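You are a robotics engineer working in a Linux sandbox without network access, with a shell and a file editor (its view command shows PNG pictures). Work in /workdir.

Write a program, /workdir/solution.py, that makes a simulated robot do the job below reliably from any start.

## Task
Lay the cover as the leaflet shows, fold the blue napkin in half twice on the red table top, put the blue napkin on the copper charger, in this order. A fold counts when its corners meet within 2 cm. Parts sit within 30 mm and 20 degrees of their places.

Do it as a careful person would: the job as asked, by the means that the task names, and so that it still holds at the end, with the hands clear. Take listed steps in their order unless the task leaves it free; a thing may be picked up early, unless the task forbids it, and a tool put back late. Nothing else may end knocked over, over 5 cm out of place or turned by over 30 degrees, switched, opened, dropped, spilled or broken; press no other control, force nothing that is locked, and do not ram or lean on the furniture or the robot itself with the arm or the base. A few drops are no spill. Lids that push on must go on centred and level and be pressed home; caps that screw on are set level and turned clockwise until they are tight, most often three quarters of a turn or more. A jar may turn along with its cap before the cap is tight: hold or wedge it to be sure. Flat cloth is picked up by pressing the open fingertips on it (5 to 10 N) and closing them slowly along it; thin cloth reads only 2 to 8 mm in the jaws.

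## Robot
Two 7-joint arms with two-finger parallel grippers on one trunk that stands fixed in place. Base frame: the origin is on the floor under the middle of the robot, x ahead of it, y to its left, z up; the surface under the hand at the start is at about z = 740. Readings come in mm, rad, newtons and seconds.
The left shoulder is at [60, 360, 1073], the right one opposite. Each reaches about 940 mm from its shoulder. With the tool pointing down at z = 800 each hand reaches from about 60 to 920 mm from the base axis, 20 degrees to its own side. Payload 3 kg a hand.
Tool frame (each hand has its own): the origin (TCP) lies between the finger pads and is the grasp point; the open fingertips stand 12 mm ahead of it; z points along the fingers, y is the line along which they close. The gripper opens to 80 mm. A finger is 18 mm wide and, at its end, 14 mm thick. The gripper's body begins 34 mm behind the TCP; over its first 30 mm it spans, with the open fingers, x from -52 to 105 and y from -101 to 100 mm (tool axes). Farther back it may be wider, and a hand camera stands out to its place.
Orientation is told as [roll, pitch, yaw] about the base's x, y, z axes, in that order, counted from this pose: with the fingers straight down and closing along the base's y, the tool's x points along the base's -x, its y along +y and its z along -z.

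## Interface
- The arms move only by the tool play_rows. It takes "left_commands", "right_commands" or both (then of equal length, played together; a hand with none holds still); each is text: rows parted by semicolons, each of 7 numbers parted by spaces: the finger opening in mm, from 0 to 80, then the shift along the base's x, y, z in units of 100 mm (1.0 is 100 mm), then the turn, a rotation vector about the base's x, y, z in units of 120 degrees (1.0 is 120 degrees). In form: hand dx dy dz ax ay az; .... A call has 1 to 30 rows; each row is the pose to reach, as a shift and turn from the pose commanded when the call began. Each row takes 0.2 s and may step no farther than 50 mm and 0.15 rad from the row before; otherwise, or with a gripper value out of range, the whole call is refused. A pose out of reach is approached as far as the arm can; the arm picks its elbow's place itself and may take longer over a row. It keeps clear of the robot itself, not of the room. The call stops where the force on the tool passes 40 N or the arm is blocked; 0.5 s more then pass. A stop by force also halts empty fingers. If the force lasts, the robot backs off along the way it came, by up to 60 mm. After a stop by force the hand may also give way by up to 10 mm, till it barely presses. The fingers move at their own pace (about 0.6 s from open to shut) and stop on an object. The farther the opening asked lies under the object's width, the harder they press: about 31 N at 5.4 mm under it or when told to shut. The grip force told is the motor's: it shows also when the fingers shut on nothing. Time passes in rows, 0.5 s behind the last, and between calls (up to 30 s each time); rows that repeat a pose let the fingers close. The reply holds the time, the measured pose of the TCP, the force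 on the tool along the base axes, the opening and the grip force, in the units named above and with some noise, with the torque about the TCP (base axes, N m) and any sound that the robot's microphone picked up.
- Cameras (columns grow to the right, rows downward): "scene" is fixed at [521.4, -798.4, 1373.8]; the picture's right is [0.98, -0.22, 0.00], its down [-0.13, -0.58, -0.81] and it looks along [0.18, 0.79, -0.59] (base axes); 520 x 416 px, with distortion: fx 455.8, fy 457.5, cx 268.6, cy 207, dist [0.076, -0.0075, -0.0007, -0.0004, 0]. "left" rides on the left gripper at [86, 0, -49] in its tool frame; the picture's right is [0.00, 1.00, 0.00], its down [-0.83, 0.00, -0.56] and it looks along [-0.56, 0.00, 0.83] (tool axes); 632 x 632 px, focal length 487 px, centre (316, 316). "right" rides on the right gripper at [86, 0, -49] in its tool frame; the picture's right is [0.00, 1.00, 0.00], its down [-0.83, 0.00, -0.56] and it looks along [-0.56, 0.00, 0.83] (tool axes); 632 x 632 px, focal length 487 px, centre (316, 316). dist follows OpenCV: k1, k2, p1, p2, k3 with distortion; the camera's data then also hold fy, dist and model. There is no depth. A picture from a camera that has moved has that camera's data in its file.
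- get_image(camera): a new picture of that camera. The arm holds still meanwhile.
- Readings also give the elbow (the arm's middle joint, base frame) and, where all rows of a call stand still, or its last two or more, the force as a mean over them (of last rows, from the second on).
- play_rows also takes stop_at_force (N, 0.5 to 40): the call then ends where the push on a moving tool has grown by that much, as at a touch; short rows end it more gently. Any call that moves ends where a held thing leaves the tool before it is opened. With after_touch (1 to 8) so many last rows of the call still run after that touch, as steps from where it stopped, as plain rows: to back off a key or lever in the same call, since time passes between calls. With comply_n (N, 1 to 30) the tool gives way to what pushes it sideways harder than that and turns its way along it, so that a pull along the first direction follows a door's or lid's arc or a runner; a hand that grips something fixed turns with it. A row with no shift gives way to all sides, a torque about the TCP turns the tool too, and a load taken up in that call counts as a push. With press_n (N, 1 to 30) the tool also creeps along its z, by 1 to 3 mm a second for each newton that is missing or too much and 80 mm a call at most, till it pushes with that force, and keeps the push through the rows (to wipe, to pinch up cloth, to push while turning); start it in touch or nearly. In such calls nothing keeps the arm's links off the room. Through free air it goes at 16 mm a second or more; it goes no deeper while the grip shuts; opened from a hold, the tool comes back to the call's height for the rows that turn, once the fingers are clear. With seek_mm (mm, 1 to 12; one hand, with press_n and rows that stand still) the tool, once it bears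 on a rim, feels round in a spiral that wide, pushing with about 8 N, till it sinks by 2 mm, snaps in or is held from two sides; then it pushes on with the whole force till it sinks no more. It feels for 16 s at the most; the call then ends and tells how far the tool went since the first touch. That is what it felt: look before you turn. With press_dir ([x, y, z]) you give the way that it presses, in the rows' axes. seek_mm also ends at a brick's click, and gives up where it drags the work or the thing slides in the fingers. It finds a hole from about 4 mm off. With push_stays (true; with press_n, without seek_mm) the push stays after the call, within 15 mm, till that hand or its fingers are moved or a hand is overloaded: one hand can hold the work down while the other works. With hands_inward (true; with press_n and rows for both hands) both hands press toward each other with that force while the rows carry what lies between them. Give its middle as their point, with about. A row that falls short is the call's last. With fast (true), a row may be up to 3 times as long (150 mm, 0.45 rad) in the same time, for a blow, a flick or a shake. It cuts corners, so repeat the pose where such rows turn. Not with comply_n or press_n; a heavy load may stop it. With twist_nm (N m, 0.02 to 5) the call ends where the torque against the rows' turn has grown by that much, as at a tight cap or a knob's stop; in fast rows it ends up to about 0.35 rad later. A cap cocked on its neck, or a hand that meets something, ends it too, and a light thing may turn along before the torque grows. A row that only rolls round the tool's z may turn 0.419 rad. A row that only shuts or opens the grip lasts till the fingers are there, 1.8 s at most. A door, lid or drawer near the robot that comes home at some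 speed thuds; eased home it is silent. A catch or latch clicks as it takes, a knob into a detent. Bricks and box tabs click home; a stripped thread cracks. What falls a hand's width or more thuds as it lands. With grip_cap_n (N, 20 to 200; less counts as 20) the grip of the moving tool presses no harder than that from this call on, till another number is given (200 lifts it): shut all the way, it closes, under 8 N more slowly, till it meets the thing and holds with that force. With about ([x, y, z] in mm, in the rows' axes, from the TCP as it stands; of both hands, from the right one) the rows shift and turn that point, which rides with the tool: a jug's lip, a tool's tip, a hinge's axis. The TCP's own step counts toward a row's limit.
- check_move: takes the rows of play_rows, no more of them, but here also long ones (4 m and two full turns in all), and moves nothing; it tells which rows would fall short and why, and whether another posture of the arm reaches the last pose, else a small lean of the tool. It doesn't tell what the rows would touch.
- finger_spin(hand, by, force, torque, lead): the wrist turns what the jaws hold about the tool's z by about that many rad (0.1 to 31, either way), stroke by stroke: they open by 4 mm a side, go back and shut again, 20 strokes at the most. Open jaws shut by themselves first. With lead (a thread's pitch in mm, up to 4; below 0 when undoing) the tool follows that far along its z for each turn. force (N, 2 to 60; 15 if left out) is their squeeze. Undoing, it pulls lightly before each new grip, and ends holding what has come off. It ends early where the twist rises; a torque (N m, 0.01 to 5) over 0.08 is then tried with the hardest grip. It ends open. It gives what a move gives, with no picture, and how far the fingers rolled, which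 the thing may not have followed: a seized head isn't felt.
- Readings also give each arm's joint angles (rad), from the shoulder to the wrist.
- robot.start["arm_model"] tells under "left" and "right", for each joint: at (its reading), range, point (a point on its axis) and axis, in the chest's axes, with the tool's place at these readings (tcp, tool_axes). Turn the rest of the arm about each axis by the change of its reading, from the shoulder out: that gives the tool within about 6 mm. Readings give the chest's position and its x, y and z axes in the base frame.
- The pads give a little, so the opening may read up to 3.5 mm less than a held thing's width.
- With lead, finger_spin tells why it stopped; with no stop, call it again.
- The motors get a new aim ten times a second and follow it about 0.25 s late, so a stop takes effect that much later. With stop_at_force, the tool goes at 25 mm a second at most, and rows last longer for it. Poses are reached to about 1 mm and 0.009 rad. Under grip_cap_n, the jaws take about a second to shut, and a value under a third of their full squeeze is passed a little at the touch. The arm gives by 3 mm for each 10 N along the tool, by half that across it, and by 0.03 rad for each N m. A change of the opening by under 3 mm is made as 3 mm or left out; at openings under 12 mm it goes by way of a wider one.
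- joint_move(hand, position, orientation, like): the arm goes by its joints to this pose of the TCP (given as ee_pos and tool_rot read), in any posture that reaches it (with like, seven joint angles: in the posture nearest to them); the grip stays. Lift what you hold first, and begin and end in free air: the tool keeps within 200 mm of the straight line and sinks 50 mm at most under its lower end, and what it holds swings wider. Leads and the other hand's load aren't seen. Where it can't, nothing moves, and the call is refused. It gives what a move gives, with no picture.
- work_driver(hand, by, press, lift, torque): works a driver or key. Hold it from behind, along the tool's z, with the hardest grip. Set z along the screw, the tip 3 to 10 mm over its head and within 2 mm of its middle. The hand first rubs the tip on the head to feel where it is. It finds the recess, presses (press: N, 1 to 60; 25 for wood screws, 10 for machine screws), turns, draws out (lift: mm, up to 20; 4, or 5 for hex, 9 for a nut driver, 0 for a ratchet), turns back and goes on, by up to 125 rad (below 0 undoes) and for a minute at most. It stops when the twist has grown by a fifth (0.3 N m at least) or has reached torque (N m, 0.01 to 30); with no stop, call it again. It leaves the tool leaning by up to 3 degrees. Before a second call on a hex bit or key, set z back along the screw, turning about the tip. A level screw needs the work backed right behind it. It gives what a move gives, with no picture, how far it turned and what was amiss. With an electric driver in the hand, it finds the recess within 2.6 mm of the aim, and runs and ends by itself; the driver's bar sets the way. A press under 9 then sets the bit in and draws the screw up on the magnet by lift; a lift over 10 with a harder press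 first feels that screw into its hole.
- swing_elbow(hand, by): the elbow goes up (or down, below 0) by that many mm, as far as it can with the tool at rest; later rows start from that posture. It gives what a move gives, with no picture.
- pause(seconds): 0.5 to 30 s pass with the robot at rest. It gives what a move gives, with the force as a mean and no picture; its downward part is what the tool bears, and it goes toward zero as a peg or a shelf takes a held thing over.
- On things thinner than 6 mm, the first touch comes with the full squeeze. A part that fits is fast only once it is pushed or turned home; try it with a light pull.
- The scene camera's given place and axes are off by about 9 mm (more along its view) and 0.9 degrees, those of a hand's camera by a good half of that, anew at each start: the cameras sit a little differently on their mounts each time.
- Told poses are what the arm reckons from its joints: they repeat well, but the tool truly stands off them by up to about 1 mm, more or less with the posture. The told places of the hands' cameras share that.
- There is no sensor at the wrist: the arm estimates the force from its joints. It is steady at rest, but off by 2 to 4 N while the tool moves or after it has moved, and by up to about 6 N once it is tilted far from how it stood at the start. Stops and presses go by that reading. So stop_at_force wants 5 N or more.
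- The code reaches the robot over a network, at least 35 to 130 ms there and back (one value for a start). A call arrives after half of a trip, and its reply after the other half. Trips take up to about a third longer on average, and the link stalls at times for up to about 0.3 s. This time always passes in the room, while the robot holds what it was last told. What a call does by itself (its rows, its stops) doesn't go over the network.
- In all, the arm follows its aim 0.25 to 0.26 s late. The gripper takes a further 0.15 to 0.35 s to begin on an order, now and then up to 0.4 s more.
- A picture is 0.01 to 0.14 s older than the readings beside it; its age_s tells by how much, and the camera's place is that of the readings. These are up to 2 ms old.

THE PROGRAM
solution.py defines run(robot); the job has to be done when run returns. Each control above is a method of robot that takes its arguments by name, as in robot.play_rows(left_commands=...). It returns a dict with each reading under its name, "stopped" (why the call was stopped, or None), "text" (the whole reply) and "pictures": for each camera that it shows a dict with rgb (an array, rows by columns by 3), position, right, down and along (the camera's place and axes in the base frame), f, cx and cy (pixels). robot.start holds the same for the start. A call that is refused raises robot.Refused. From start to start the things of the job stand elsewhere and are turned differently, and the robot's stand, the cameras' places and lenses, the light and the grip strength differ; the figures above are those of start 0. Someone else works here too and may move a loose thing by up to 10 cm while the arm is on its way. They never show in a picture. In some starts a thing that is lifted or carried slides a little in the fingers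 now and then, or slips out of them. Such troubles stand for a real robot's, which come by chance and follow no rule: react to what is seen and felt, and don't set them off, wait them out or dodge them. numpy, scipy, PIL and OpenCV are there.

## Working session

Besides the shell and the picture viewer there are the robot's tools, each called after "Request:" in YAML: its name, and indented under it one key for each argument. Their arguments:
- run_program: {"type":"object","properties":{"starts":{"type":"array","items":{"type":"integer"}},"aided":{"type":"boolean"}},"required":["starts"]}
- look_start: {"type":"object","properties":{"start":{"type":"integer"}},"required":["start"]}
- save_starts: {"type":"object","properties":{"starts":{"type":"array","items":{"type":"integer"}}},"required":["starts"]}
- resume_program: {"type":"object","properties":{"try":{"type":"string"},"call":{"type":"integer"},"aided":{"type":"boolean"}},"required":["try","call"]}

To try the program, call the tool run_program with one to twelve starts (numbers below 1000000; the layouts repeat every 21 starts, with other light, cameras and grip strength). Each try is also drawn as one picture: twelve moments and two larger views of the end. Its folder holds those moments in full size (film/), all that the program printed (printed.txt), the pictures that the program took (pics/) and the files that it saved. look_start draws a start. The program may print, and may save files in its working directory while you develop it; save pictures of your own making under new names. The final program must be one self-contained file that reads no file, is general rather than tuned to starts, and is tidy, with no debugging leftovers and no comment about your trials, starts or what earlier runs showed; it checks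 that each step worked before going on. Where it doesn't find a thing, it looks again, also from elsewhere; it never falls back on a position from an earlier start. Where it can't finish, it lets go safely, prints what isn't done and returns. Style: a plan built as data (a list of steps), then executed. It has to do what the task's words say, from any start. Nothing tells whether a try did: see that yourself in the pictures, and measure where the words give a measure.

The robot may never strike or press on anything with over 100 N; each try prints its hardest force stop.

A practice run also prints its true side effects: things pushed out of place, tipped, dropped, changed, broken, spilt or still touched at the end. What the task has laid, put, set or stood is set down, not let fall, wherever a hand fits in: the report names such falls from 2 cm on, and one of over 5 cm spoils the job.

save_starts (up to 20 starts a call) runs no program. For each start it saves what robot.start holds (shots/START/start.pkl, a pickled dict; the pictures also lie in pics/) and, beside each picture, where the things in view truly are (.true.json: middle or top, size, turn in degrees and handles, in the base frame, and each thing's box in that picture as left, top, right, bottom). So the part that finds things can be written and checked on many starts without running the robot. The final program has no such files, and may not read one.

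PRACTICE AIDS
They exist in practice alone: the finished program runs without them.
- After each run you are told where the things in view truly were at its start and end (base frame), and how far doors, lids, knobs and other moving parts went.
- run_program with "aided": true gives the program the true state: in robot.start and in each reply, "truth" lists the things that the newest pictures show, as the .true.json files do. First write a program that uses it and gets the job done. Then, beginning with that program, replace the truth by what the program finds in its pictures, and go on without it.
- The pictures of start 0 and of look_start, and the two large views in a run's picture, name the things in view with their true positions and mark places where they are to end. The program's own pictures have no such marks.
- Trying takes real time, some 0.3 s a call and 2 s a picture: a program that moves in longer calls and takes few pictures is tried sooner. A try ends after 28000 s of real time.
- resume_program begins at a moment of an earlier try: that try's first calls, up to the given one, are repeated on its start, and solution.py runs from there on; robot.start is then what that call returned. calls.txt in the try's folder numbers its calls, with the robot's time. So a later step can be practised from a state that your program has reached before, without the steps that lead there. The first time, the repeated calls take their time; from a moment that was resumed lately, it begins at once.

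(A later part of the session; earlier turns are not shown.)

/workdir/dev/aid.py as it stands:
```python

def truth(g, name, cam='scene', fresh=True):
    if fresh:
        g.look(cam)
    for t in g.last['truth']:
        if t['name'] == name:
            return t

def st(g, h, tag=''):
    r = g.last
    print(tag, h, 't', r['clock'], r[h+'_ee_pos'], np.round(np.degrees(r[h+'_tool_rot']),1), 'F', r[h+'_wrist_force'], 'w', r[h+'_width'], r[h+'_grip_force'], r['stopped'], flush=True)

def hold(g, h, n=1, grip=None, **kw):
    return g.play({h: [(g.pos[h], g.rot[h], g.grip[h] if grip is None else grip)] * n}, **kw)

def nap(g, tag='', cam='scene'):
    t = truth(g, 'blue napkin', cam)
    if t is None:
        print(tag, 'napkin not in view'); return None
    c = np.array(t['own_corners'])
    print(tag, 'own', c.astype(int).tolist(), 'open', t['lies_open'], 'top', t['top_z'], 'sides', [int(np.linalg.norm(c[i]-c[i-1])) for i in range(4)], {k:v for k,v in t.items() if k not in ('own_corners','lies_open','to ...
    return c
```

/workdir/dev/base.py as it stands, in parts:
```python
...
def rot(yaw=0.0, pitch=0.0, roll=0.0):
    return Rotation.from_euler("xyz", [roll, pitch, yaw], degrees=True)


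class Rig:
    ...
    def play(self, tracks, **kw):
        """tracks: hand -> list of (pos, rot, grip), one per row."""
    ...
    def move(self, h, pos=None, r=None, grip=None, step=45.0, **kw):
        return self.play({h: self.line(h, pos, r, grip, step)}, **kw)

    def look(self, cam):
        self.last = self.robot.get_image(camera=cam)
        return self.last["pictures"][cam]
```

View /workdir/runs/004_start16/film.png

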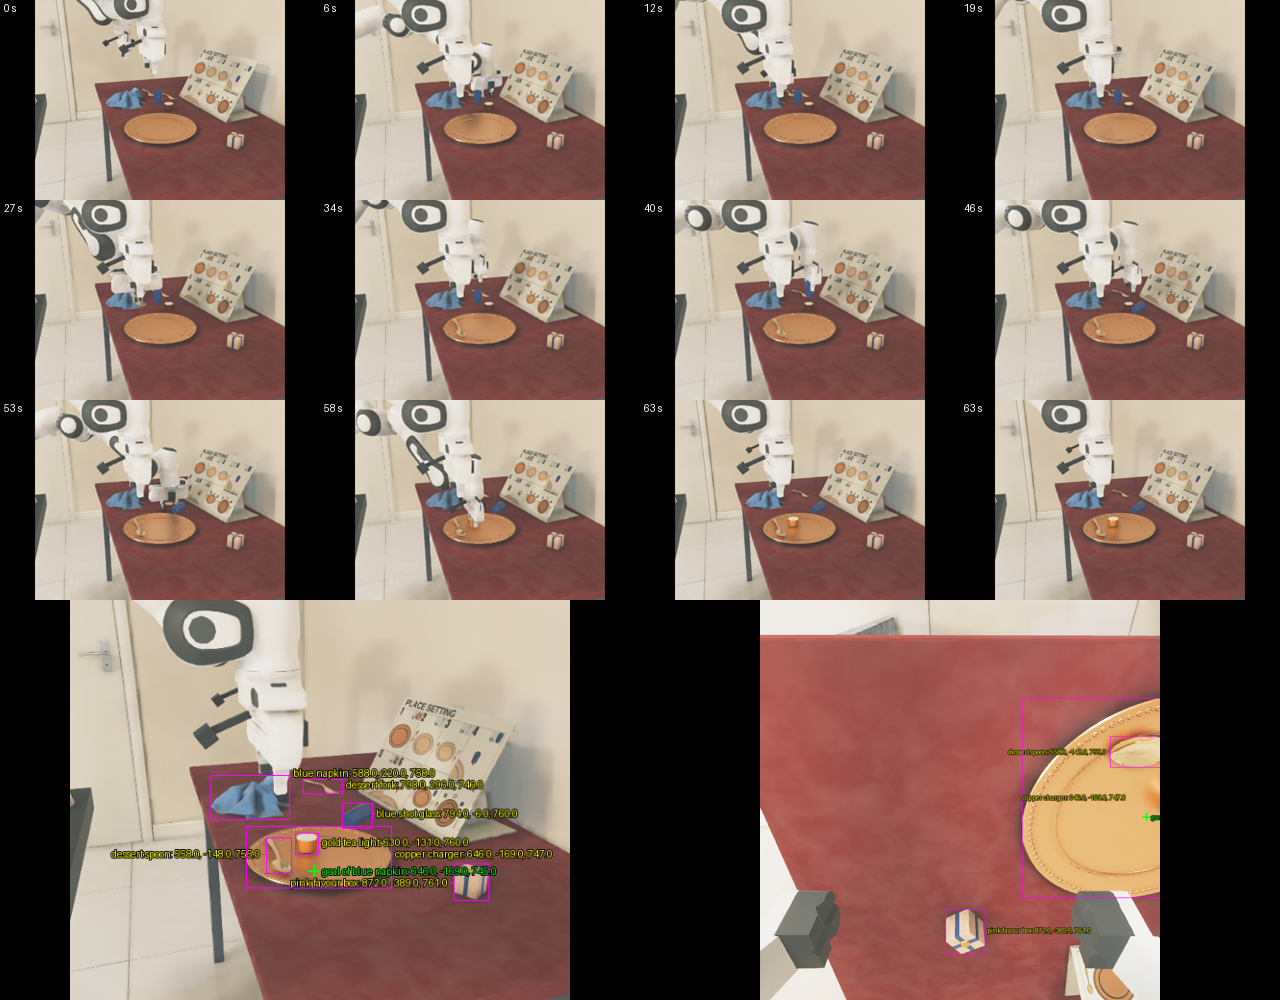

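```bash
cd /workdir; head -4 runs/004_start16/printed.txt | cut -c1-330; tail -3 runs/004_start16/calls.txt
```

```text
{'stopped': None, 'text': 'right hand would fall short: row 1 (row 1: the arm is stretched; short by 96.0 mm and 0.0 rad; no clear posture reaches the last pose from here)', 'right hand would fall short': 'row 1 (row 1: the arm is stretched; short by 96.0 mm and 0.0 rad; no clear posture reaches the last pose from here)', 'pictu
{'stopped': None, 'text': 'right hand would fall short: row 1 (row 1: the arm is stretched; short by 9.0 mm and 0.0 rad; no clear posture reaches the last pose from here; it does with the tool turned by [0.367, -0.367, 0.0] rad about the base axes)', 'right hand would fall short': 'row 1 (row 1: the arm is stretched; short by 9.
{'stopped': None, 'text': 'every row is in reach', 'every row is in reach': '', 'pictures': {}}
{'stopped': None, 'text': 'right hand would fall short: row 1 (row 1: joint 7 at its end (1 is at the shoulder); short by 48.0 mm and 0.332 rad; another posture of the arm reaches the last pose)', 'right hand would fall short': 'row 1 (row 1: joint 7 at its end (1 is at the shoulder); short by 48.0 mm and 0.332 rad; another post
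38 60.7 s play_rows
39 63.1 s play_rows
40 63.4 s get_image
```

```bash
cd /workdir; cat > dev/e3.py <<'EOF'
def pp(g,h,p,yaw,z,w,q,yaw2):
    g.move(h,[p[0],p[1],880],rot(yaw),w)
    g.move(h,[p[0],p[1],z],step=25); st(g,h,'down')
    hold(g,h,1,0,grip_cap_n=20); st(g,h,'grip')
    g.move(h,[p[0],p[1],880])
    g.move(h,[q[0],q[1],880],rot(yaw2)); st(g,h,'over')
    g.move(h,[q[0],q[1],q[2]],step=25); st(g,h,'set')
    hold(g,h,1,w)
    g.move(h,[q[0],q[1],880])
def pinch(g,h,p,r,w=40,n=8,force=7):
    g.move(h,[p[0],p[1],820],r,w)
    g.move(h,[p[0],p[1],762],step=25)
    hold(g,h,5,press_n=force,grip_cap_n=200); st(g,h,'pressed')
    g.look(h)
    g.play({h:[(g.pos[h],g.rot[h],w*(1-k/n)) for k in range(1,n+1)]+[(g.pos[h],g.rot[h],0)]*2},press_n=force); st(g,h,'closed')
    g.look(h)
def run(robot):
    g = Rig(robot)
    t0=time.time()
    pp(g,'left',[798,296],-72,753,35,[630,14,753.5],0)
    print(time.time()-t0)
    pinch(g,'left',[622,122],rot(-45))
    print(time.time()-t0)
    g.move('left',[622,122,800],step=20); st(g,'left'); nap(g,'',cam='left')
    g.move('left',[600,180,950],step=30); st(g,'left'); nap(g)
    g.move('left',[600,200,1220],step=30); st(g,'left'); nap(g)
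    print(time.time()-t0)
    g.move('right',[450,-150,1050],rot(90,-50)); st(g,'right'); nap(g,'',cam='right')
    print(time.time()-t0)
EOF
cat dev/base.py dev/aid.py dev/e3.py > solution.py
```

```text
(no output)
```

Request:
resume_program:
  try: "runs/004_start16"
  call: 40
  aided: true

```text
start 16: the program ran to its end; ended at 106 s after 22 calls; force stops 0; side effects: cover napkin is still touched; picture: runs/005_start16/film.png
truly, at the start (base frame, mm): dessert fork middle [818.0, 240.0, 746.0], turned -72.0 degrees; dessert spoon middle [730.0, 326.0, 747.0], turned -83.0 degrees; blue shot glass middle [734.0, 144.0, 774.0], turned -102.0 degrees; pink favour box middle [872.0, -389.0, 761.0], turned -56.0 degrees; gold tea light middle [762.0, 44.0, 755.0], turned -114.0 degrees; blue napkin middle [588.0, 220.0, 758.0], its own corners [[619.0, 304.0, 742.0], [673.0, 174.0, 741.0], [638.0, 104.0, 741.0], [505.0, 228.0, 741.0]], 29% lying open; red table top top [810.0, 0.0, 740.0], turned -90.0 degrees; cover charger top [650.0, -170.0, 745.0], turned -90.0 degrees; copper charger middle [650.0, -170.0, 747.0], turned -90.0 degrees
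truly, at the end (base frame, mm): dessert fork middle [630.0, 13.0, 746.0], turned 0.0 degrees; dessert spoon middle [558.0, -148.0, 755.0], turned -92.0 degrees; blue shot glass middle [794.0, -6.0, 760.0], turned -57.0 degrees; pink favour box middle [872.0, -389.0, 761.0], turned -56.0 degrees; gold tea light middle [630.0, -131.0, 760.0], turned -23.0 degrees; blue napkin middle [577.0, 222.0, 993.0], its own corners [[624.0, 271.0, 781.0], [605.0, 228.0, 918.0], [616.0, 184.0, 1215.0], [599.0, 177.0, 910.0]], 10% lying open; red table top top [810.0, 0.0, 740.0], turned -90.0 degrees; cover charger top [646.0, -169.0, 745.0], turned -90.0 degrees; copper charger middle [646.0, -169.0, 747.0], turned -90.0 degrees
down left t 67.7 [798.4, 295.7, 752.8] [  0.1   0.3 -72.2] F [0.1, -1.2, -0.4] w 35.5 0.0 None
grip left t 69.7 [798.3, 295.7, 752.8] [  0.1   0.3 -72.1] F [0.1, -1.3, -0.1] w 6.6 24.8 None
over left t 73.4 [630.6, 13.9, 879.9] [-0.1  0.1 -0.3] F [-1.2, 0.3, -1.1] w 6.6 25.1 None
set left t 75.1 [631.2, 13.8, 753.9] [-0.1  0.1 -0.4] F [-0.7, -1.0, -0.2] w 6.6 24.8 None
9.060655355453491
pressed left t 82.0 [622.7, 121.5, 753.5] [  0.    0.  -45.3] F [-1.1, -0.1, 2.2] w 40.6 0.0 None
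closed left t 96.6 [623.1, 121.5, 753.4] [ -0.1  -0.3 -45.2] F [-0.8, -0.9, 5.8] w 2.0 30.1 None
39.33246970176697
 left t 97.8 [620.7, 122.3, 796.7] [ -0.1  -0.2 -45.3] F [-0.7, -1.4, -1.2] w 2.0 30.1 None
 own [[619, 304, 742], [674, 176, 741], [637, 106, 795], [503, 224, 741]] open 0.28 top 797.0 sides [140, 139, 95, 186] {'centre': [589.0, 219.0, 760.0]}
 left t 99.7 [598.9, 180.8, 945.8] [ -0.1  -0.2 -45.3] F [0.2, -1.1, -0.7] w 2.0 30.0 None
 own [[619, 305, 742], [676, 178, 741], [616, 165, 944], [504, 225, 741]] open 0.23 top 944.0 sides [140, 139, 212, 239] {'centre': [586.0, 228.0, 789.0]}
 left t 102.3 [598.8, 200.6, 1216.5] [ -0.1  -0.2 -45.3] F [-0.8, -0.7, -1.0] w 2.0 30.7 None
 own [[602, 290, 781], [600, 229, 918], [615, 185, 1215], [602, 163, 912]] open 0.1 top 1215.0 sides [182, 149, 300, 304] {'centre': [574.0, 220.0, 993.0]}
56.320335149765015
 right t 105.5 [450.0, -150.0, 1050.0] [ -0.1 -50.2  90.1] F [0.4, -3.4, -2.7] w 80.0 0.0 None
 own [[625, 271, 781], [604, 228, 918], [616, 184, 1215], [599, 177, 910]] open 0.1 top 1215.0 sides [161, 145, 300, 305] {'centre': [577.0, 222.0, 993.0]}
62.91822862625122
```

```bash
cd /workdir; cat > dev/mont.py <<'EOF'
import sys,glob,cv2,numpy as np
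# usage: mont.py out cols size files...
out,cols,size=sys.argv[1],int(sys.argv[2]),int(sys.argv[3])
fs=[]
for a in sys.argv[4:]: fs+=sorted(glob.glob(a))
ims=[]
for f in fs:
    im=cv2.imread(f); s=size/max(im.shape[:2]); im=cv2.resize(im,None,fx=s,fy=s,interpolation=cv2.INTER_AREA if s<1 else cv2.INTER_CUBIC)
    cv2.putText(im,f.split('/')[-1][:-4] if len(set(x.split('/')[1] for x in fs))==1 else f.split('/')[1]+' '+f.split('/')[-1][:-4],(4,16),0,0.5,(0,255,0),1); ims.append(im)
H=max(i.shape[0] for i in ims); W=max(i.shape[1] for i in ims)
ims=[cv2.copyMakeBorder(i,0,H-i.shape[0],0,W-i.shape[1],0) for i in ims]
while len(ims)%cols: ims.append(np.zeros_like(ims[0]))
cv2.imwrite(out,np.vstack([np.hstack(ims[r:r+cols]) for r in range(0,len(ims),cols)]))
EOF
ls runs/005_start16/pics/*.png; python3 dev/mont.py tmp/a.png 4 450 'runs/005_start16/pics/0[4-9]*.png'
```

```text
runs/005_start16/pics/050_scene.png
runs/005_start16/pics/065_left.png
runs/005_start16/pics/068_left.png
runs/005_start16/pics/070_left.png
runs/005_start16/pics/072_scene.png
runs/005_start16/pics/074_scene.png
runs/005_start16/pics/076_right.png
```

View /workdir/tmp/a.png

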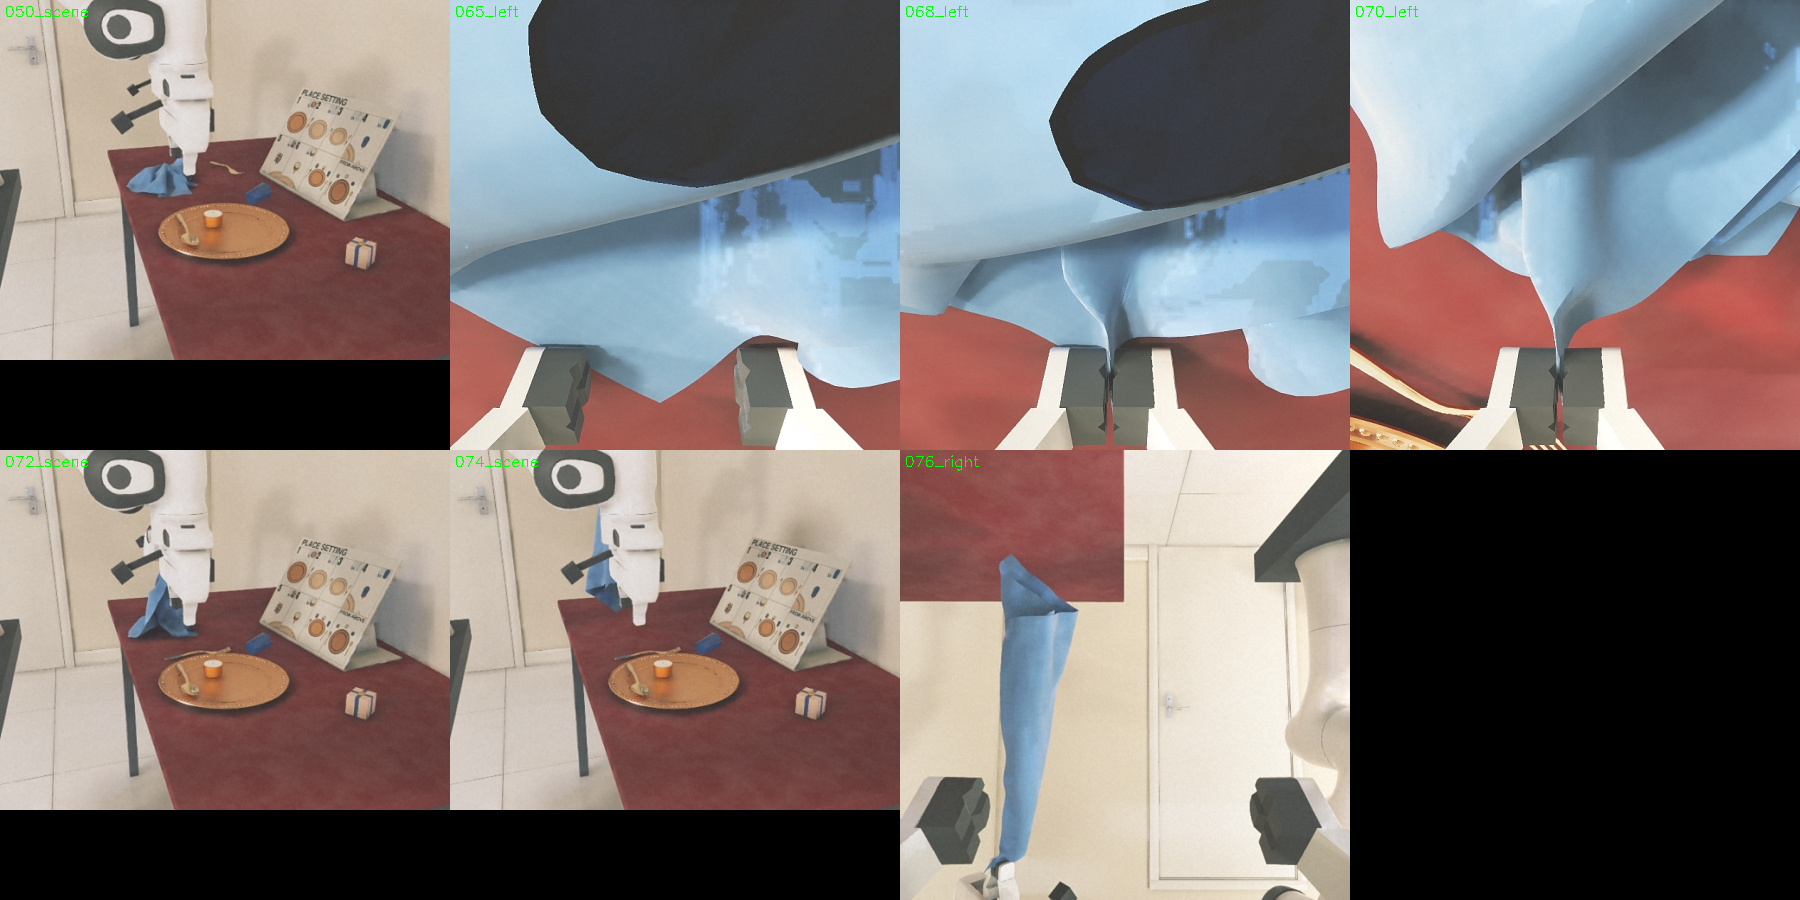

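```bash
cd /workdir; sed -n 38,62p runs/005_start16/calls.txt | tr '\n' ';'; cat >> dev/aid.py <<'EOF'

def yawto(g, h, pos, yaw, grip=None, step=45.0):
    """Track with yaw interpolated inside the wrist's range."""
    y0 = g.rot[h].as_euler('xyz', degrees=True)[2]
    lo = -225 if h == 'left' else -135
    y0 = (y0 - lo) % 360 + lo
    y1 = (yaw - lo) % 360 + lo
    p0 = g.pos[h]; p1 = np.array(pos, float)
    n = max(1, math.ceil(np.linalg.norm(p1 - p0) / step), math.ceil(abs(y1 - y0) / 8))
    return [(p0 + (p1 - p0) * k / n, rot(y0 + (y1 - y0) * k / n), g.grip[h] if grip is None else grip) for k in range(1, n + 1)]

def pinch(g,h,p,yaw,w=40,n=2,force=7,pics=True,z0=830):
    g.play({h:yawto(g,h,[p[0],p[1],max(z0,g.pos[h][2])],yaw,w)})
    g.move(h,[p[0],p[1],756],step=25)
    hold(g,h,4,press_n=force,grip_cap_n=200); st(g,h,'pressed')
    if pics: g.look(h)
    g.play({h:[(g.pos[h],g.rot[h],w*(1-k/n)) for k in range(1,n+1)]},press_n=force); st(g,h,'closed')
    if pics: g.look(h)

def both(g, pr, pl, yr=None, yl=None, step=30.0, **kw):
    tr={}
    for h,p,y in (('right',pr,yr),('left',pl,yl)):
        if y is None: y=g.rot[h].as_euler('xyz', degrees=True)[2]
        tr[h]=(p,y)
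    n=max(len(yawto(g,h,p,y,step=step)) for h,(p,y) in tr.items())
    out={}
    for h,(p,y) in tr.items():
        d=np.linalg.norm(np.array(p)-g.pos[h])
        out[h]=yawto(g,h,p,y,step=max(d,1e-6)/(n-0.01))
    return g.play(out, **kw)
EOF
cat > dev/e4.py <<'EOF'
def u(a): return np.array([math.cos(math.radians(a)),math.sin(math.radians(a))])
def run(robot):
    g = Rig(robot)
    t0=time.time()
    g.play({'left':yawto(g,'left',[650,420,900],-190,40)})
    g.move('right',[520,-100,900])
    pinch(g,'right',np.array([638,104])+22*u(135),135)
    g.move('right',[622,120,800],step=25)
    g.move('right',[560,20,850],step=25); st(g,'right')
    c=nap(g); print(time.time()-t0)
    pinch(g,'left',c[1][:2]+22*u(172),-188)
    g.move('left',[g.pos['left'][0],g.pos['left'][1],800],step=25)
    both(g,[600,50,900],[660,270,900],135,-160); st(g,'left'); st(g,'right'); nap(g)
    both(g,[680,70,1100],[680,345,1100],135,-135); st(g,'left'); st(g,'right'); nap(g)
    g.look('left'); g.look('right')
    print(time.time()-t0)
EOF
cat dev/base.py dev/aid.py dev/e4.py > solution.py
```

```text
38 60.7 s play_rows;39 63.1 s play_rows;40 63.4 s get_image;41 65.8 s play_rows;42 67.7 s play_rows;43 69.7 s play_rows;44 71.0 s play_rows;45 73.4 s play_rows;46 75.1 s play_rows;47 76.3 s play_rows;48 77.5 s play_rows;49 79.2 s play_rows;50 80.4 s play_rows;51 82.0 s play_rows;52 82.0 s get_image;53 96.6 s play_rows;54 96.7 s get_image;55 97.8 s play_rows;56 97.9 s get_image;57 99.7 s play_rows;58 99.7 s get_image;59 102.3 s play_rows;60 102.4 s get_image;61 105.5 s play_rows;62 105.6 s get_image;
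```

Request:
resume_program:
  try: "runs/005_start16"
  call: 48
  aided: true

```text
start 16: the program ran to its end; ended at 113 s after 24 calls; force stops 0; side effects: cover napkin is still touched; picture: runs/006_start16/film.png
truly, at the start (base frame, mm): dessert fork middle [818.0, 240.0, 746.0], turned -72.0 degrees; dessert spoon middle [730.0, 326.0, 747.0], turned -83.0 degrees; blue shot glass middle [734.0, 144.0, 774.0], turned -102.0 degrees; pink favour box middle [872.0, -389.0, 761.0], turned -56.0 degrees; gold tea light middle [762.0, 44.0, 755.0], turned -114.0 degrees; blue napkin middle [588.0, 220.0, 758.0], its own corners [[619.0, 304.0, 742.0], [673.0, 174.0, 741.0], [638.0, 104.0, 741.0], [505.0, 228.0, 741.0]], 29% lying open; red table top top [810.0, 0.0, 740.0], turned -90.0 degrees; cover charger top [650.0, -170.0, 745.0], turned -90.0 degrees; copper charger middle [650.0, -170.0, 747.0], turned -90.0 degrees
truly, at the end (base frame, mm): dessert fork middle [630.0, 13.0, 746.0], turned 0.0 degrees; dessert spoon middle [558.0, -148.0, 755.0], turned -92.0 degrees; blue shot glass middle [794.0, -6.0, 760.0], turned -57.0 degrees; pink favour box middle [872.0, -389.0, 761.0], turned -56.0 degrees; gold tea light middle [630.0, -131.0, 760.0], turned -23.0 degrees; blue napkin middle [661.0, 256.0, 1010.0], its own corners [[663.0, 381.0, 949.0], [680.0, 343.0, 982.0], [691.0, 57.0, 1100.0], [685.0, 213.0, 827.0]], 15% lying open; red table top top [810.0, 0.0, 740.0], turned -90.0 degrees; cover charger top [646.0, -169.0, 745.0], turned -90.0 degrees; copper charger middle [646.0, -169.0, 747.0], turned -90.0 degrees; leaflet middle [1012.0, 24.0, 873.0], turned -82.0 degrees
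pressed right t 92.0 [622.9, 119.9, 753.8] [ 1.000e-01 -1.000e-01  1.349e+02] F [0.6, 0.1, 6.1] w 40.2 0.1 None
closed right t 93.5 [623.1, 119.9, 753.8] [ -0.4  -0.2 135. ] F [-0.7, -1.7, 8.1] w 2.0 30.2 None
 right t 96.3 [558.7, 19.0, 844.1] [-2.00e-01 -1.00e-01  1.35e+02] F [-0.1, -1.1, -2.4] w 2.0 30.0 None
 own [[620, 304, 741], [688, 193, 741], [571, 6, 850], [489, 208, 741]] open 0.38 top 850.0 sides [162, 130, 246, 243] {'centre': [576.0, 179.0, 763.0]}
27.579601526260376
pressed left t 101.5 [666.8, 195.5, 754.2] [  0.    0.2 172.2] F [-1.0, 0.0, 5.8] w 39.8 0.0 None
closed left t 107.8 [667.5, 195.7, 754.2] [ -0.3   0.4 172.3] F [-1.0, 2.4, 6.8] w 2.7 7.5 None
 left t 110.6 [658.2, 270.8, 895.3] [   0.6   -0.4 -159.9] F [0.7, -0.5, -0.5] w 2.0 3.9 None
 right t 110.6 [598.8, 49.8, 894.9] [3.00e-01 1.00e-01 1.35e+02] F [-1.4, -3.6, -2.3] w 2.0 30.1 None
 own [[688, 317, 780], [665, 266, 797], [611, 37, 901], [518, 207, 741]] open 0.35 top 910.0 sides [206, 58, 257, 251] {'centre': [601.0, 213.0, 821.0]}
 left t 112.9 [678.6, 344.8, 1096.0] [   0.6   -0.2 -135.1] F [-1.0, -0.9, -1.5] w 2.0 4.2 None
 right t 112.9 [678.9, 68.7, 1094.4] [  0.3   0.  134.9] F [-0.4, -0.5, -2.2] w 2.0 30.3 None
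 own [[656, 391, 949], [674, 337, 981], [692, 57, 1100], [686, 213, 826]] open 0.15 top 1111.0 sides [218, 65, 304, 315] {'centre': [661.0, 256.0, 1010.0]}
85.70585322380066
```

```bash
cd /workdir; python3 dev/mont.py tmp/a.png 4 450 'runs/006_start16/pics/0[6-9]*.png' 'runs/006_start16/film/11*'; tail -25 runs/006_start16/calls.txt | tr '\n' ';'
```

```text
48 77.5 s play_rows;49 82.8 s play_rows;50 85.0 s play_rows;51 88.9 s play_rows;52 90.7 s play_rows;53 92.0 s play_rows;54 92.1 s get_image;55 93.5 s play_rows;56 93.6 s get_image;57 94.5 s play_rows;58 96.3 s play_rows;59 96.3 s get_image;60 97.9 s play_rows;61 99.7 s play_rows;62 101.5 s play_rows;63 101.6 s get_image;64 107.8 s play_rows;65 107.8 s get_image;66 108.8 s play_rows;67 110.6 s play_rows;68 110.7 s get_image;69 112.9 s play_rows;70 112.9 s get_image;71 113.0 s get_image;72 113.0 s get_image;
```

View /workdir/tmp/a.png

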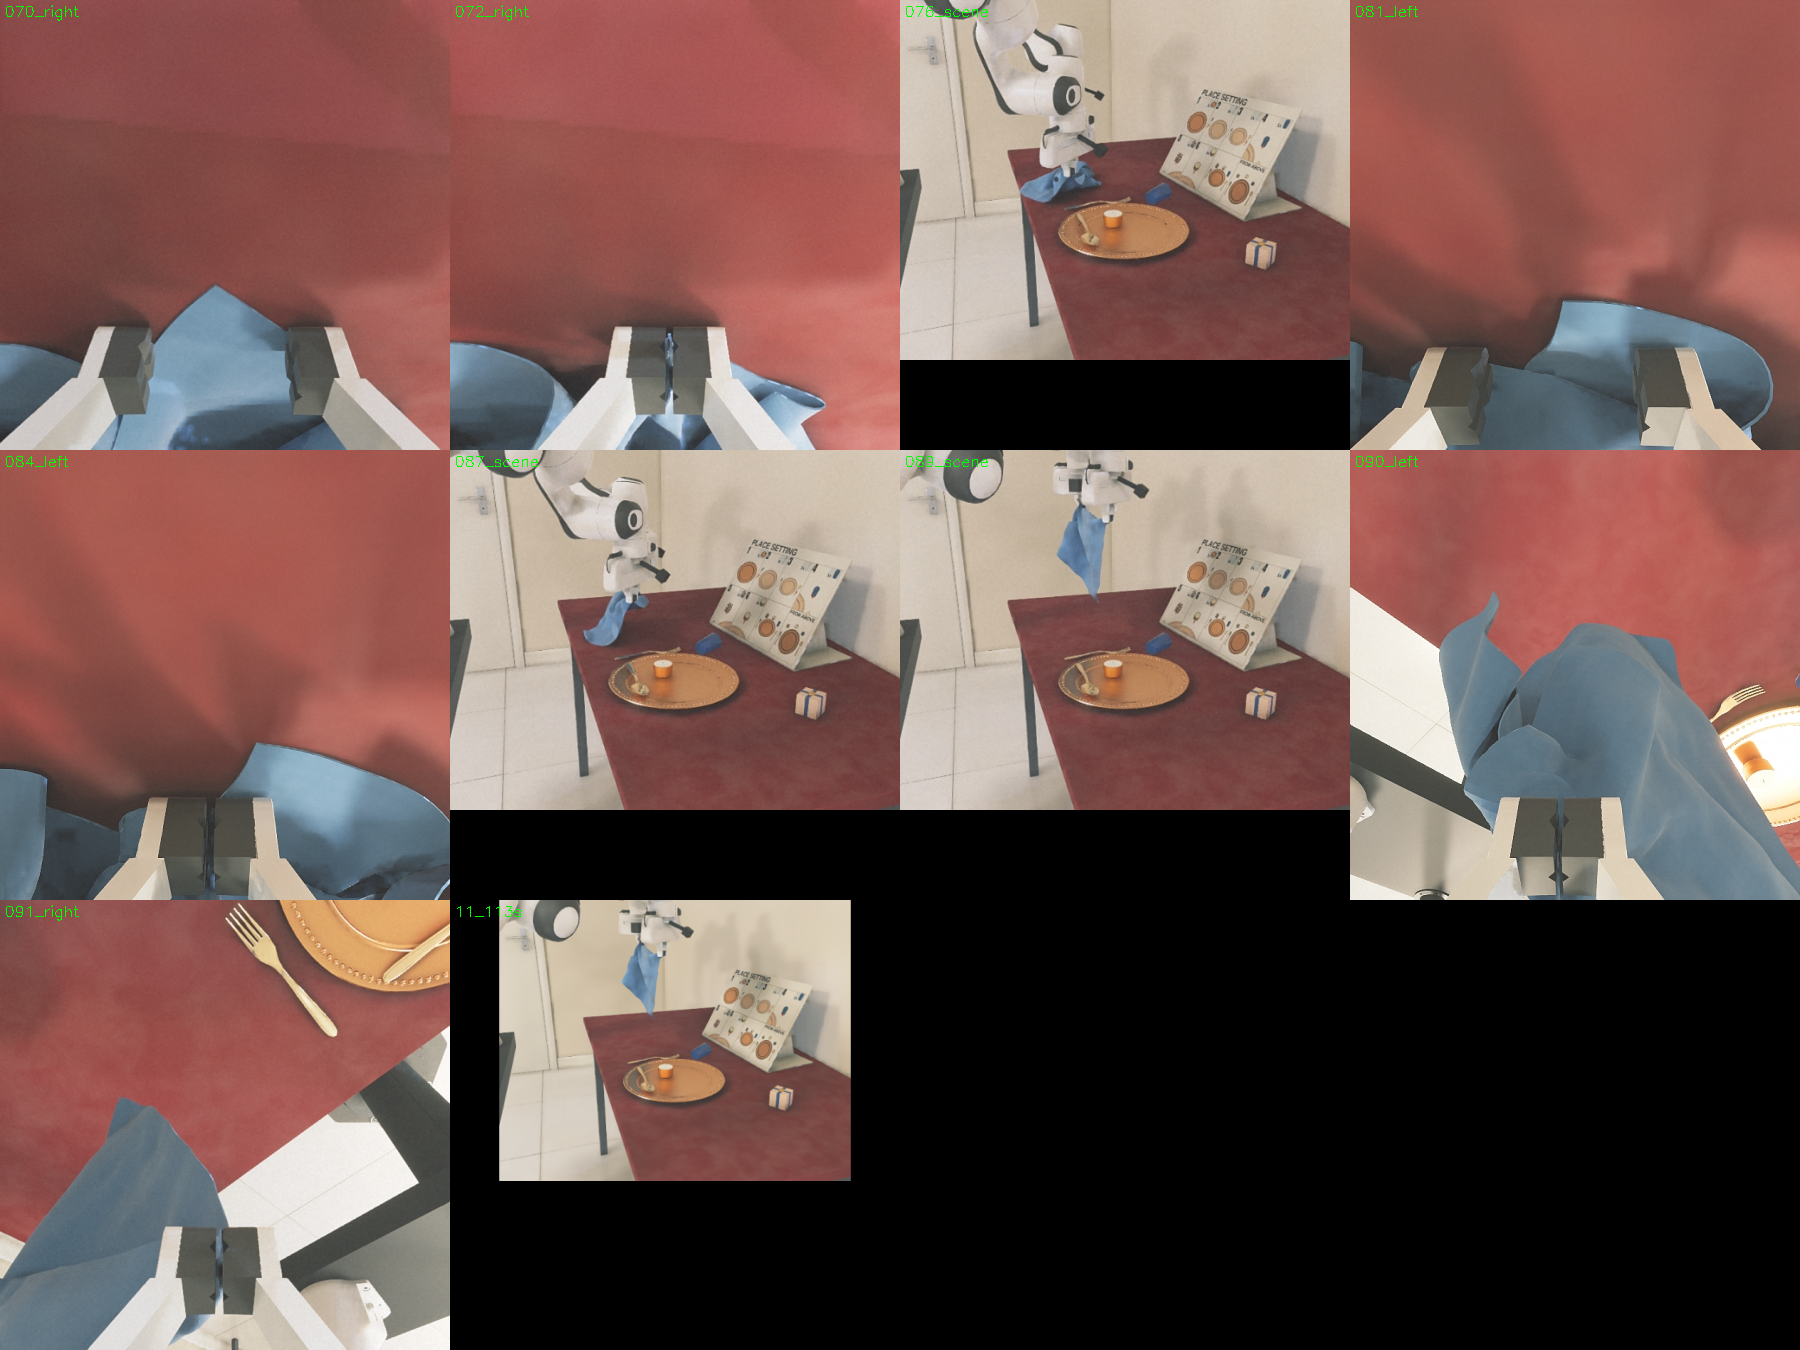

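```bash
cd /workdir; which gcc g++ cc; python3 -c "import numba" ; python3 -c "
import cv2,numpy as np
rows=[]
for i in range(0,20,2):
    rows.append(np.hstack([cv2.imread(f'shots/{j}/pics/000_{c}.png')[440:] for j,c in ((i,'left'),(i+1,'left'),(i,'right'))]))
cv2.imwrite('tmp/a.png',np.vstack(rows[:7]))
"
```

```text
which: no gcc in (/usr/local/sbin:/usr/local/bin:/usr/sbin:/usr/bin:/sbin:/bin)
which: no g++ in (/usr/local/sbin:/usr/local/bin:/usr/sbin:/usr/bin:/sbin:/bin)
which: no cc in (/usr/local/sbin:/usr/local/bin:/usr/sbin:/usr/bin:/sbin:/bin)
Traceback (most recent call last):
  File "<string>", line 1, in <module>
    import numba
ModuleNotFoundError: No module named 'numba'
```

View /workdir/tmp/a.png

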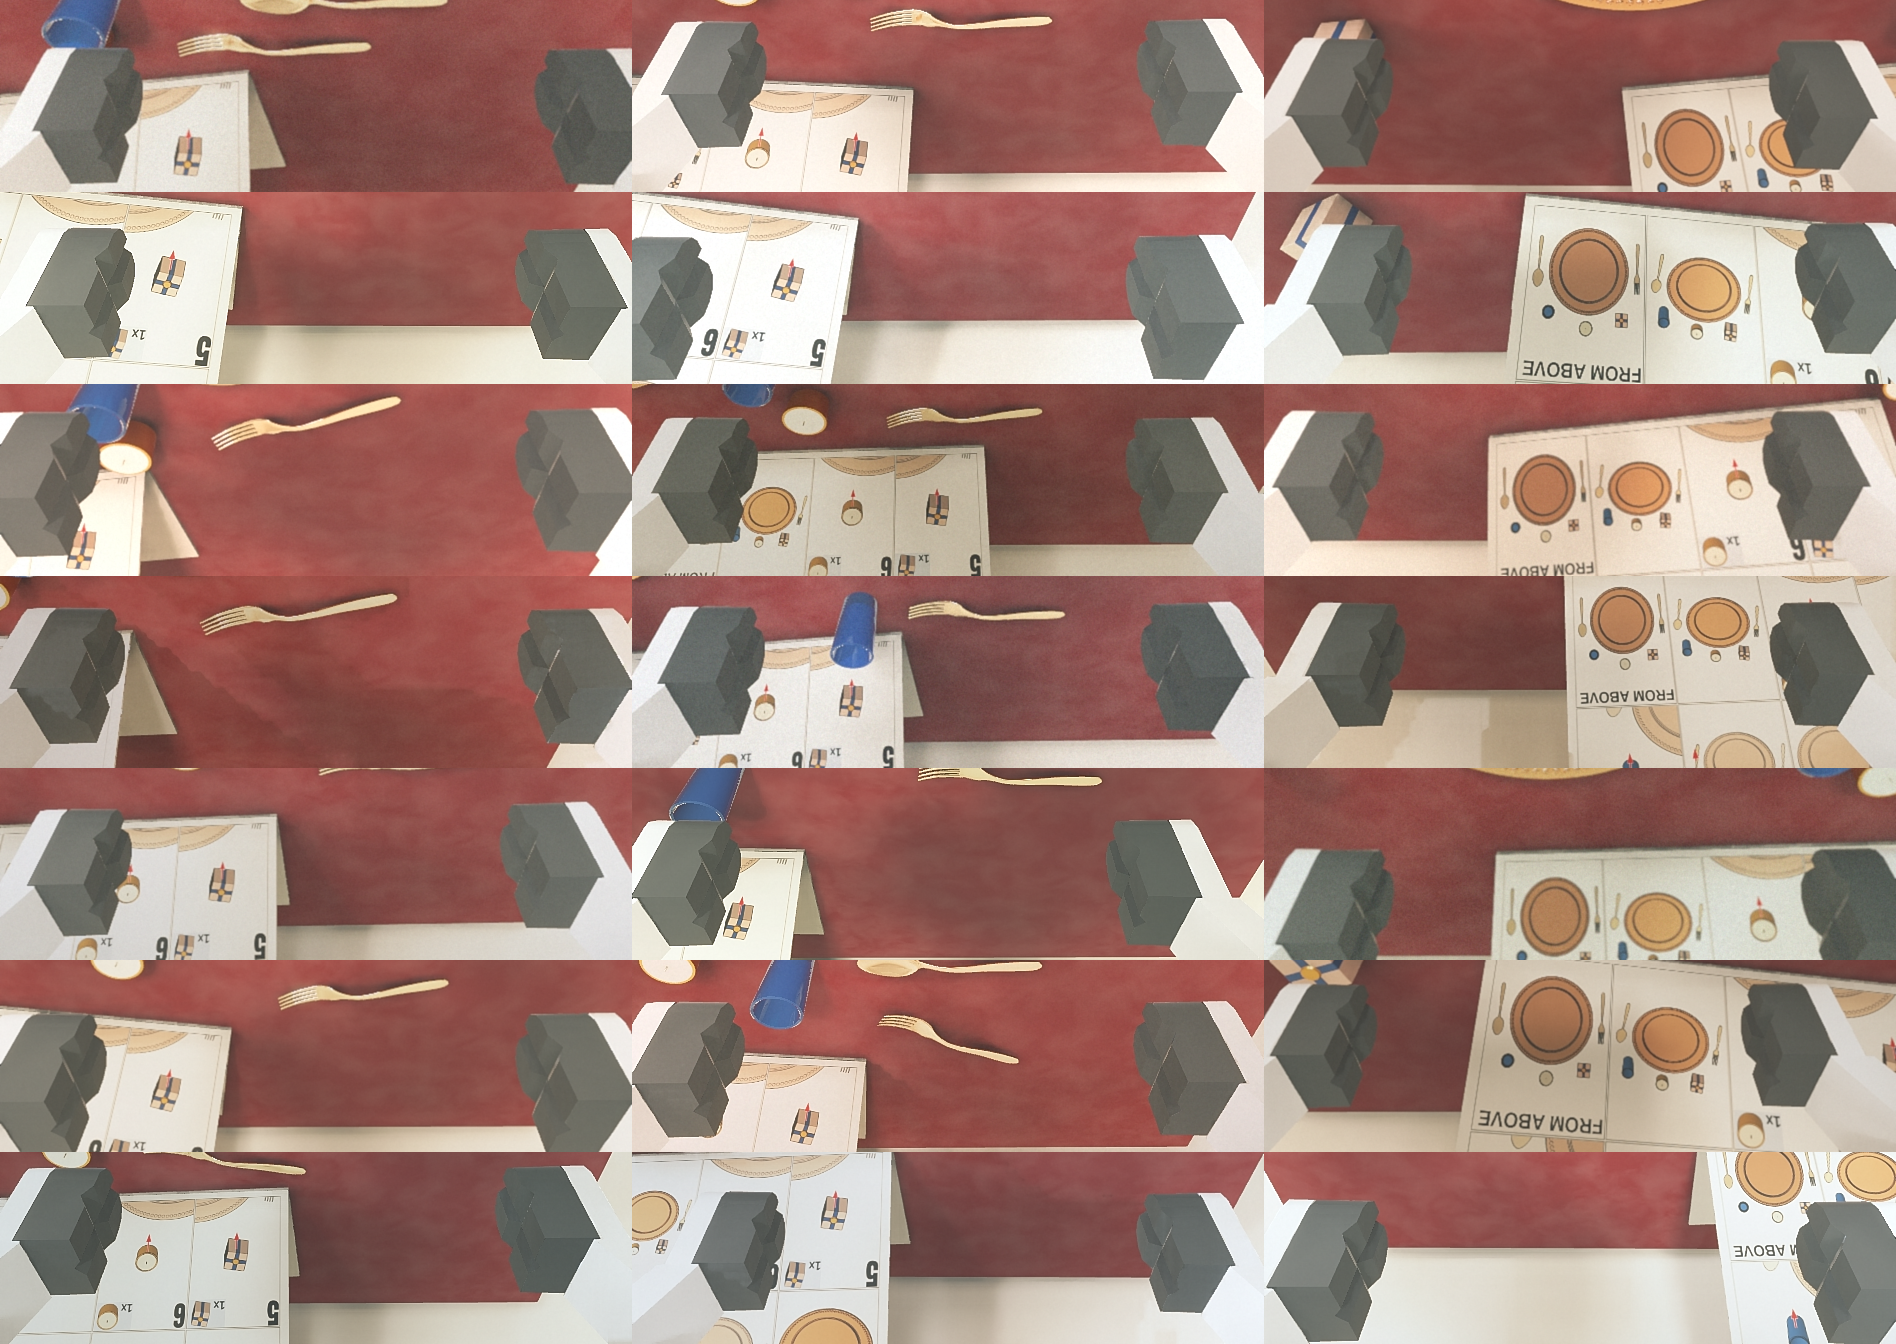

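```bash
cd /workdir; cat > dev/p1_motion.py <<'EOF'
import math
from collections import namedtuple

import cv2
import numpy as np
from scipy import ndimage, optimize
from scipy.spatial.transform import Rotation

# ---------------------------------------------------------------- the robot

HANDS = ("left", "right")
OTHER = {"left": "right", "right": "left"}
SIDE = {"left": 1.0, "right": -1.0}
TABLE_Z = 740.0
TIP = 12.0                      # the fingertips stand this far ahead of the TCP
TOUCH_Z = TABLE_Z + TIP         # TCP height at which they meet the table
ARM_REACH = 712.0               # shoulder to wrist centre, a little short of stretched
WRIST_BACK, WRIST_SIDE = 207.0, 88.0
FINGERS_DOWN = np.diag([-1.0, 1.0, -1.0])
CAMERA_AT = np.array([86.0, 0.0, -49.0])
CAMERA_LEAN = 34.2


class Trouble(Exception):
    """A step went wrong in a way that another attempt may mend."""


def heading(deg):
    return np.array([math.cos(math.radians(deg)), math.sin(math.radians(deg))])


def bearing(v):
    return math.degrees(math.atan2(v[1], v[0]))


def wrap(deg, period=360.0):
    return (deg + period / 2) % period - period / 2


def length(v):
    return float(np.linalg.norm(v))


def pose(xy, z, yaw=0.0, pitch=0.0, roll=0.0):
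    """A tool pose: x, y, z in mm, then roll, pitch, yaw in degrees."""
    return np.array([xy[0], xy[1], z, roll, pitch, yaw], float)


def raised(p, dz):
    return p + [0, 0, dz, 0, 0, 0]


def at_height(p, z):
    return raised(p, z - p[2])


def turn_of(p):
    return Rotation.from_euler("xyz", p[3:], degrees=True)


def tool_axes(p):
    return turn_of(p).as_matrix() @ FINGERS_DOWN


def shoulder(hand):
    return np.array([60.0, 360.0 * SIDE[hand], 1073.0])


def wrist_twist(hand, p):
    """The tool's yaw against the arm's own direction, counted the way the wrist turns farther."""
    twist = -SIDE[hand] * (p[5] - bearing(p[:2] - shoulder(hand)[:2]))
    return 45.0 + wrap(twist - 45.0)


def unwound(hand, p):
    """The same pose, its yaw written so that blends stay inside the wrist's range."""
    q = p.copy()
    q[5] = bearing(p[:2] - shoulder(hand)[:2]) - SIDE[hand] * wrist_twist(hand, p)
    return q


def stretch(hand, p):
    """Distance from the shoulder to the wrist centre at this tool pose."""
    along = tool_axes(p)[:, 2]
    v = p[:3] - WRIST_BACK * along - shoulder(hand)
    axial = v @ along
    return math.hypot(axial, length(v - axial * along) - WRIST_SIDE)


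def reachable(hand, p):
    return stretch(hand, p) <= ARM_REACH and -105.0 <= wrist_twist(hand, p) <= 198.0


def viewpoint(target, distance, yaw, pitch):
    """The tool pose from which its camera looks at a point from that far."""
    p = pose((0, 0), 0, yaw, pitch)
    axes = tool_axes(p)
    lean = math.radians(CAMERA_LEAN)
    sight = axes @ [-math.sin(lean), 0.0, math.cos(lean)]
    p[:3] = np.asarray(target, float) - distance * sight - axes @ CAMERA_AT
    return p


class Arms:
    """Absolute tool paths on top of the robot's relative rows."""

    def __init__(self, robot):
        self.robot = robot
        self.reply = robot.start
        self.aim = {h: self.measured(h) for h in HANDS}
        self.opening = {h: min(80.0, self.width(h)) for h in HANDS}

    def measured(self, hand):
        angles = np.degrees(self.reply[hand + "_tool_rot"])
        return unwound(hand, np.concatenate([self.reply[hand + "_ee_pos"], angles]))

    def width(self, hand):
        return self.reply[hand + "_width"]

    def force(self, hand):
        return np.array(self.reply[hand + "_wrist_force"])

    def play(self, paths, openings=None, **options):
        """Plays one pose a row for each hand; returns why it stopped, if it did."""
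        self.opening.update(openings or {})
        rows = max(len(path) for path in paths.values())
        for first in range(0, rows, 30):
            commands = {}
            for hand, path in paths.items():
                part = (list(path) + [path[-1]] * rows)[first:min(first + 30, rows)]
                commands[hand + "_commands"] = "; ".join(self.row(hand, p) for p in part)
                self.aim[hand] = part[-1].copy()
            self.reply = self.robot.play_rows(**commands, **options)
            stopped = self.reply["stopped"]
            if stopped or "press_n" in options:
                for hand in paths:
                    self.aim[hand] = self.measured(hand)
            if stopped:
                return stopped
        return None

    def row(self, hand, p):
        shift = (p[:3] - self.aim[hand][:3]) / 100.0
        turn = (turn_of(p) * turn_of(self.aim[hand]).inv()).as_rotvec() / math.radians(120.0)
        return " ".join("%.5f" % v for v in (self.opening[hand], *shift, *turn))

    def paths(self, *goals, step=45.0):
        """Rows through a series of {hand: pose}, the hands keeping pace with each other."""
        here = {hand: self.aim[hand] for goal in goals for hand in goal}
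        paths = {hand: [] for hand in here}
        for goal in goals:
            there = {h: unwound(h, goal[h]) if h in goal else here[h] for h in here}
            rows = max(math.ceil(max(length((there[h] - here[h])[:3]) / step,
                                     np.abs(there[h] - here[h])[3:].sum() / 8.0, 1.0)) for h in here)
            for hand in here:
                paths[hand] += list(np.linspace(here[hand], there[hand], rows + 1)[1:])
            here = there
        return paths

    def move(self, hand, *poses, opening=None, step=45.0, **options):
        openings = None if opening is None else {hand: opening}
        return self.play(self.paths(*({hand: p} for p in poses), step=step), openings, **options)

    def grip(self, hand, opening, rows=1, **options):
        return self.play({hand: [self.aim[hand]] * rows}, {hand: opening}, **options)

    def picture(self, camera):
        self.reply = self.robot.get_image(camera=camera)
        return self.reply["pictures"][camera]

EOF
cat > dev/e5.py <<'EOF'
import pickle
def run(robot):
    g = Arms(robot)
    T={t['name']:t for t in robot.start['truth']}
    c=np.array(T['copper charger']['centre'][:2]); C=[*c,755]
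    log=[]
    def shot(h,tag):
        p=g.picture(h); log.append(dict(tag=tag,hand=h,pic=p,pose=g.measured(h),truth=g.reply['truth']))
    rest={h:pose((430,430*SIDE[h]),1050) for h in HANDS}
    dy=c[1]+170
    for h in HANDS:
        g.move(OTHER[h],rest[OTHER[h]])
        b=bearing(c-shoulder(h)[:2])
        for tag,p in [('cal',viewpoint(C,380,b+SIDE[h]*35,0)),('cal',viewpoint(C,470,b,15)),('cal',viewpoint(C,340,b-SIDE[h]*70,0)),('cal',viewpoint(C,380,b-SIDE[h]*30,-12))]:
            s=g.move(h,p); print(h,np.round(p),round(stretch(h,p)),s,np.round(g.measured(h)-g.aim[h],1))
            shot(h,tag)
        for y in ([80,330] if h=='left' else [-150,-400]):
            p=viewpoint([740,y+dy,740],480,0,15)
            s=g.move(h,p); print(h,np.round(p),round(stretch(h,p)),s,np.round(g.measured(h)-g.aim[h],1))
            shot(h,'survey')
    pickle.dump(log,open('log.pkl','wb'))
EOF
cat dev/p1_motion.py dev/e5.py > solution.py
```

```text
(no output)
```

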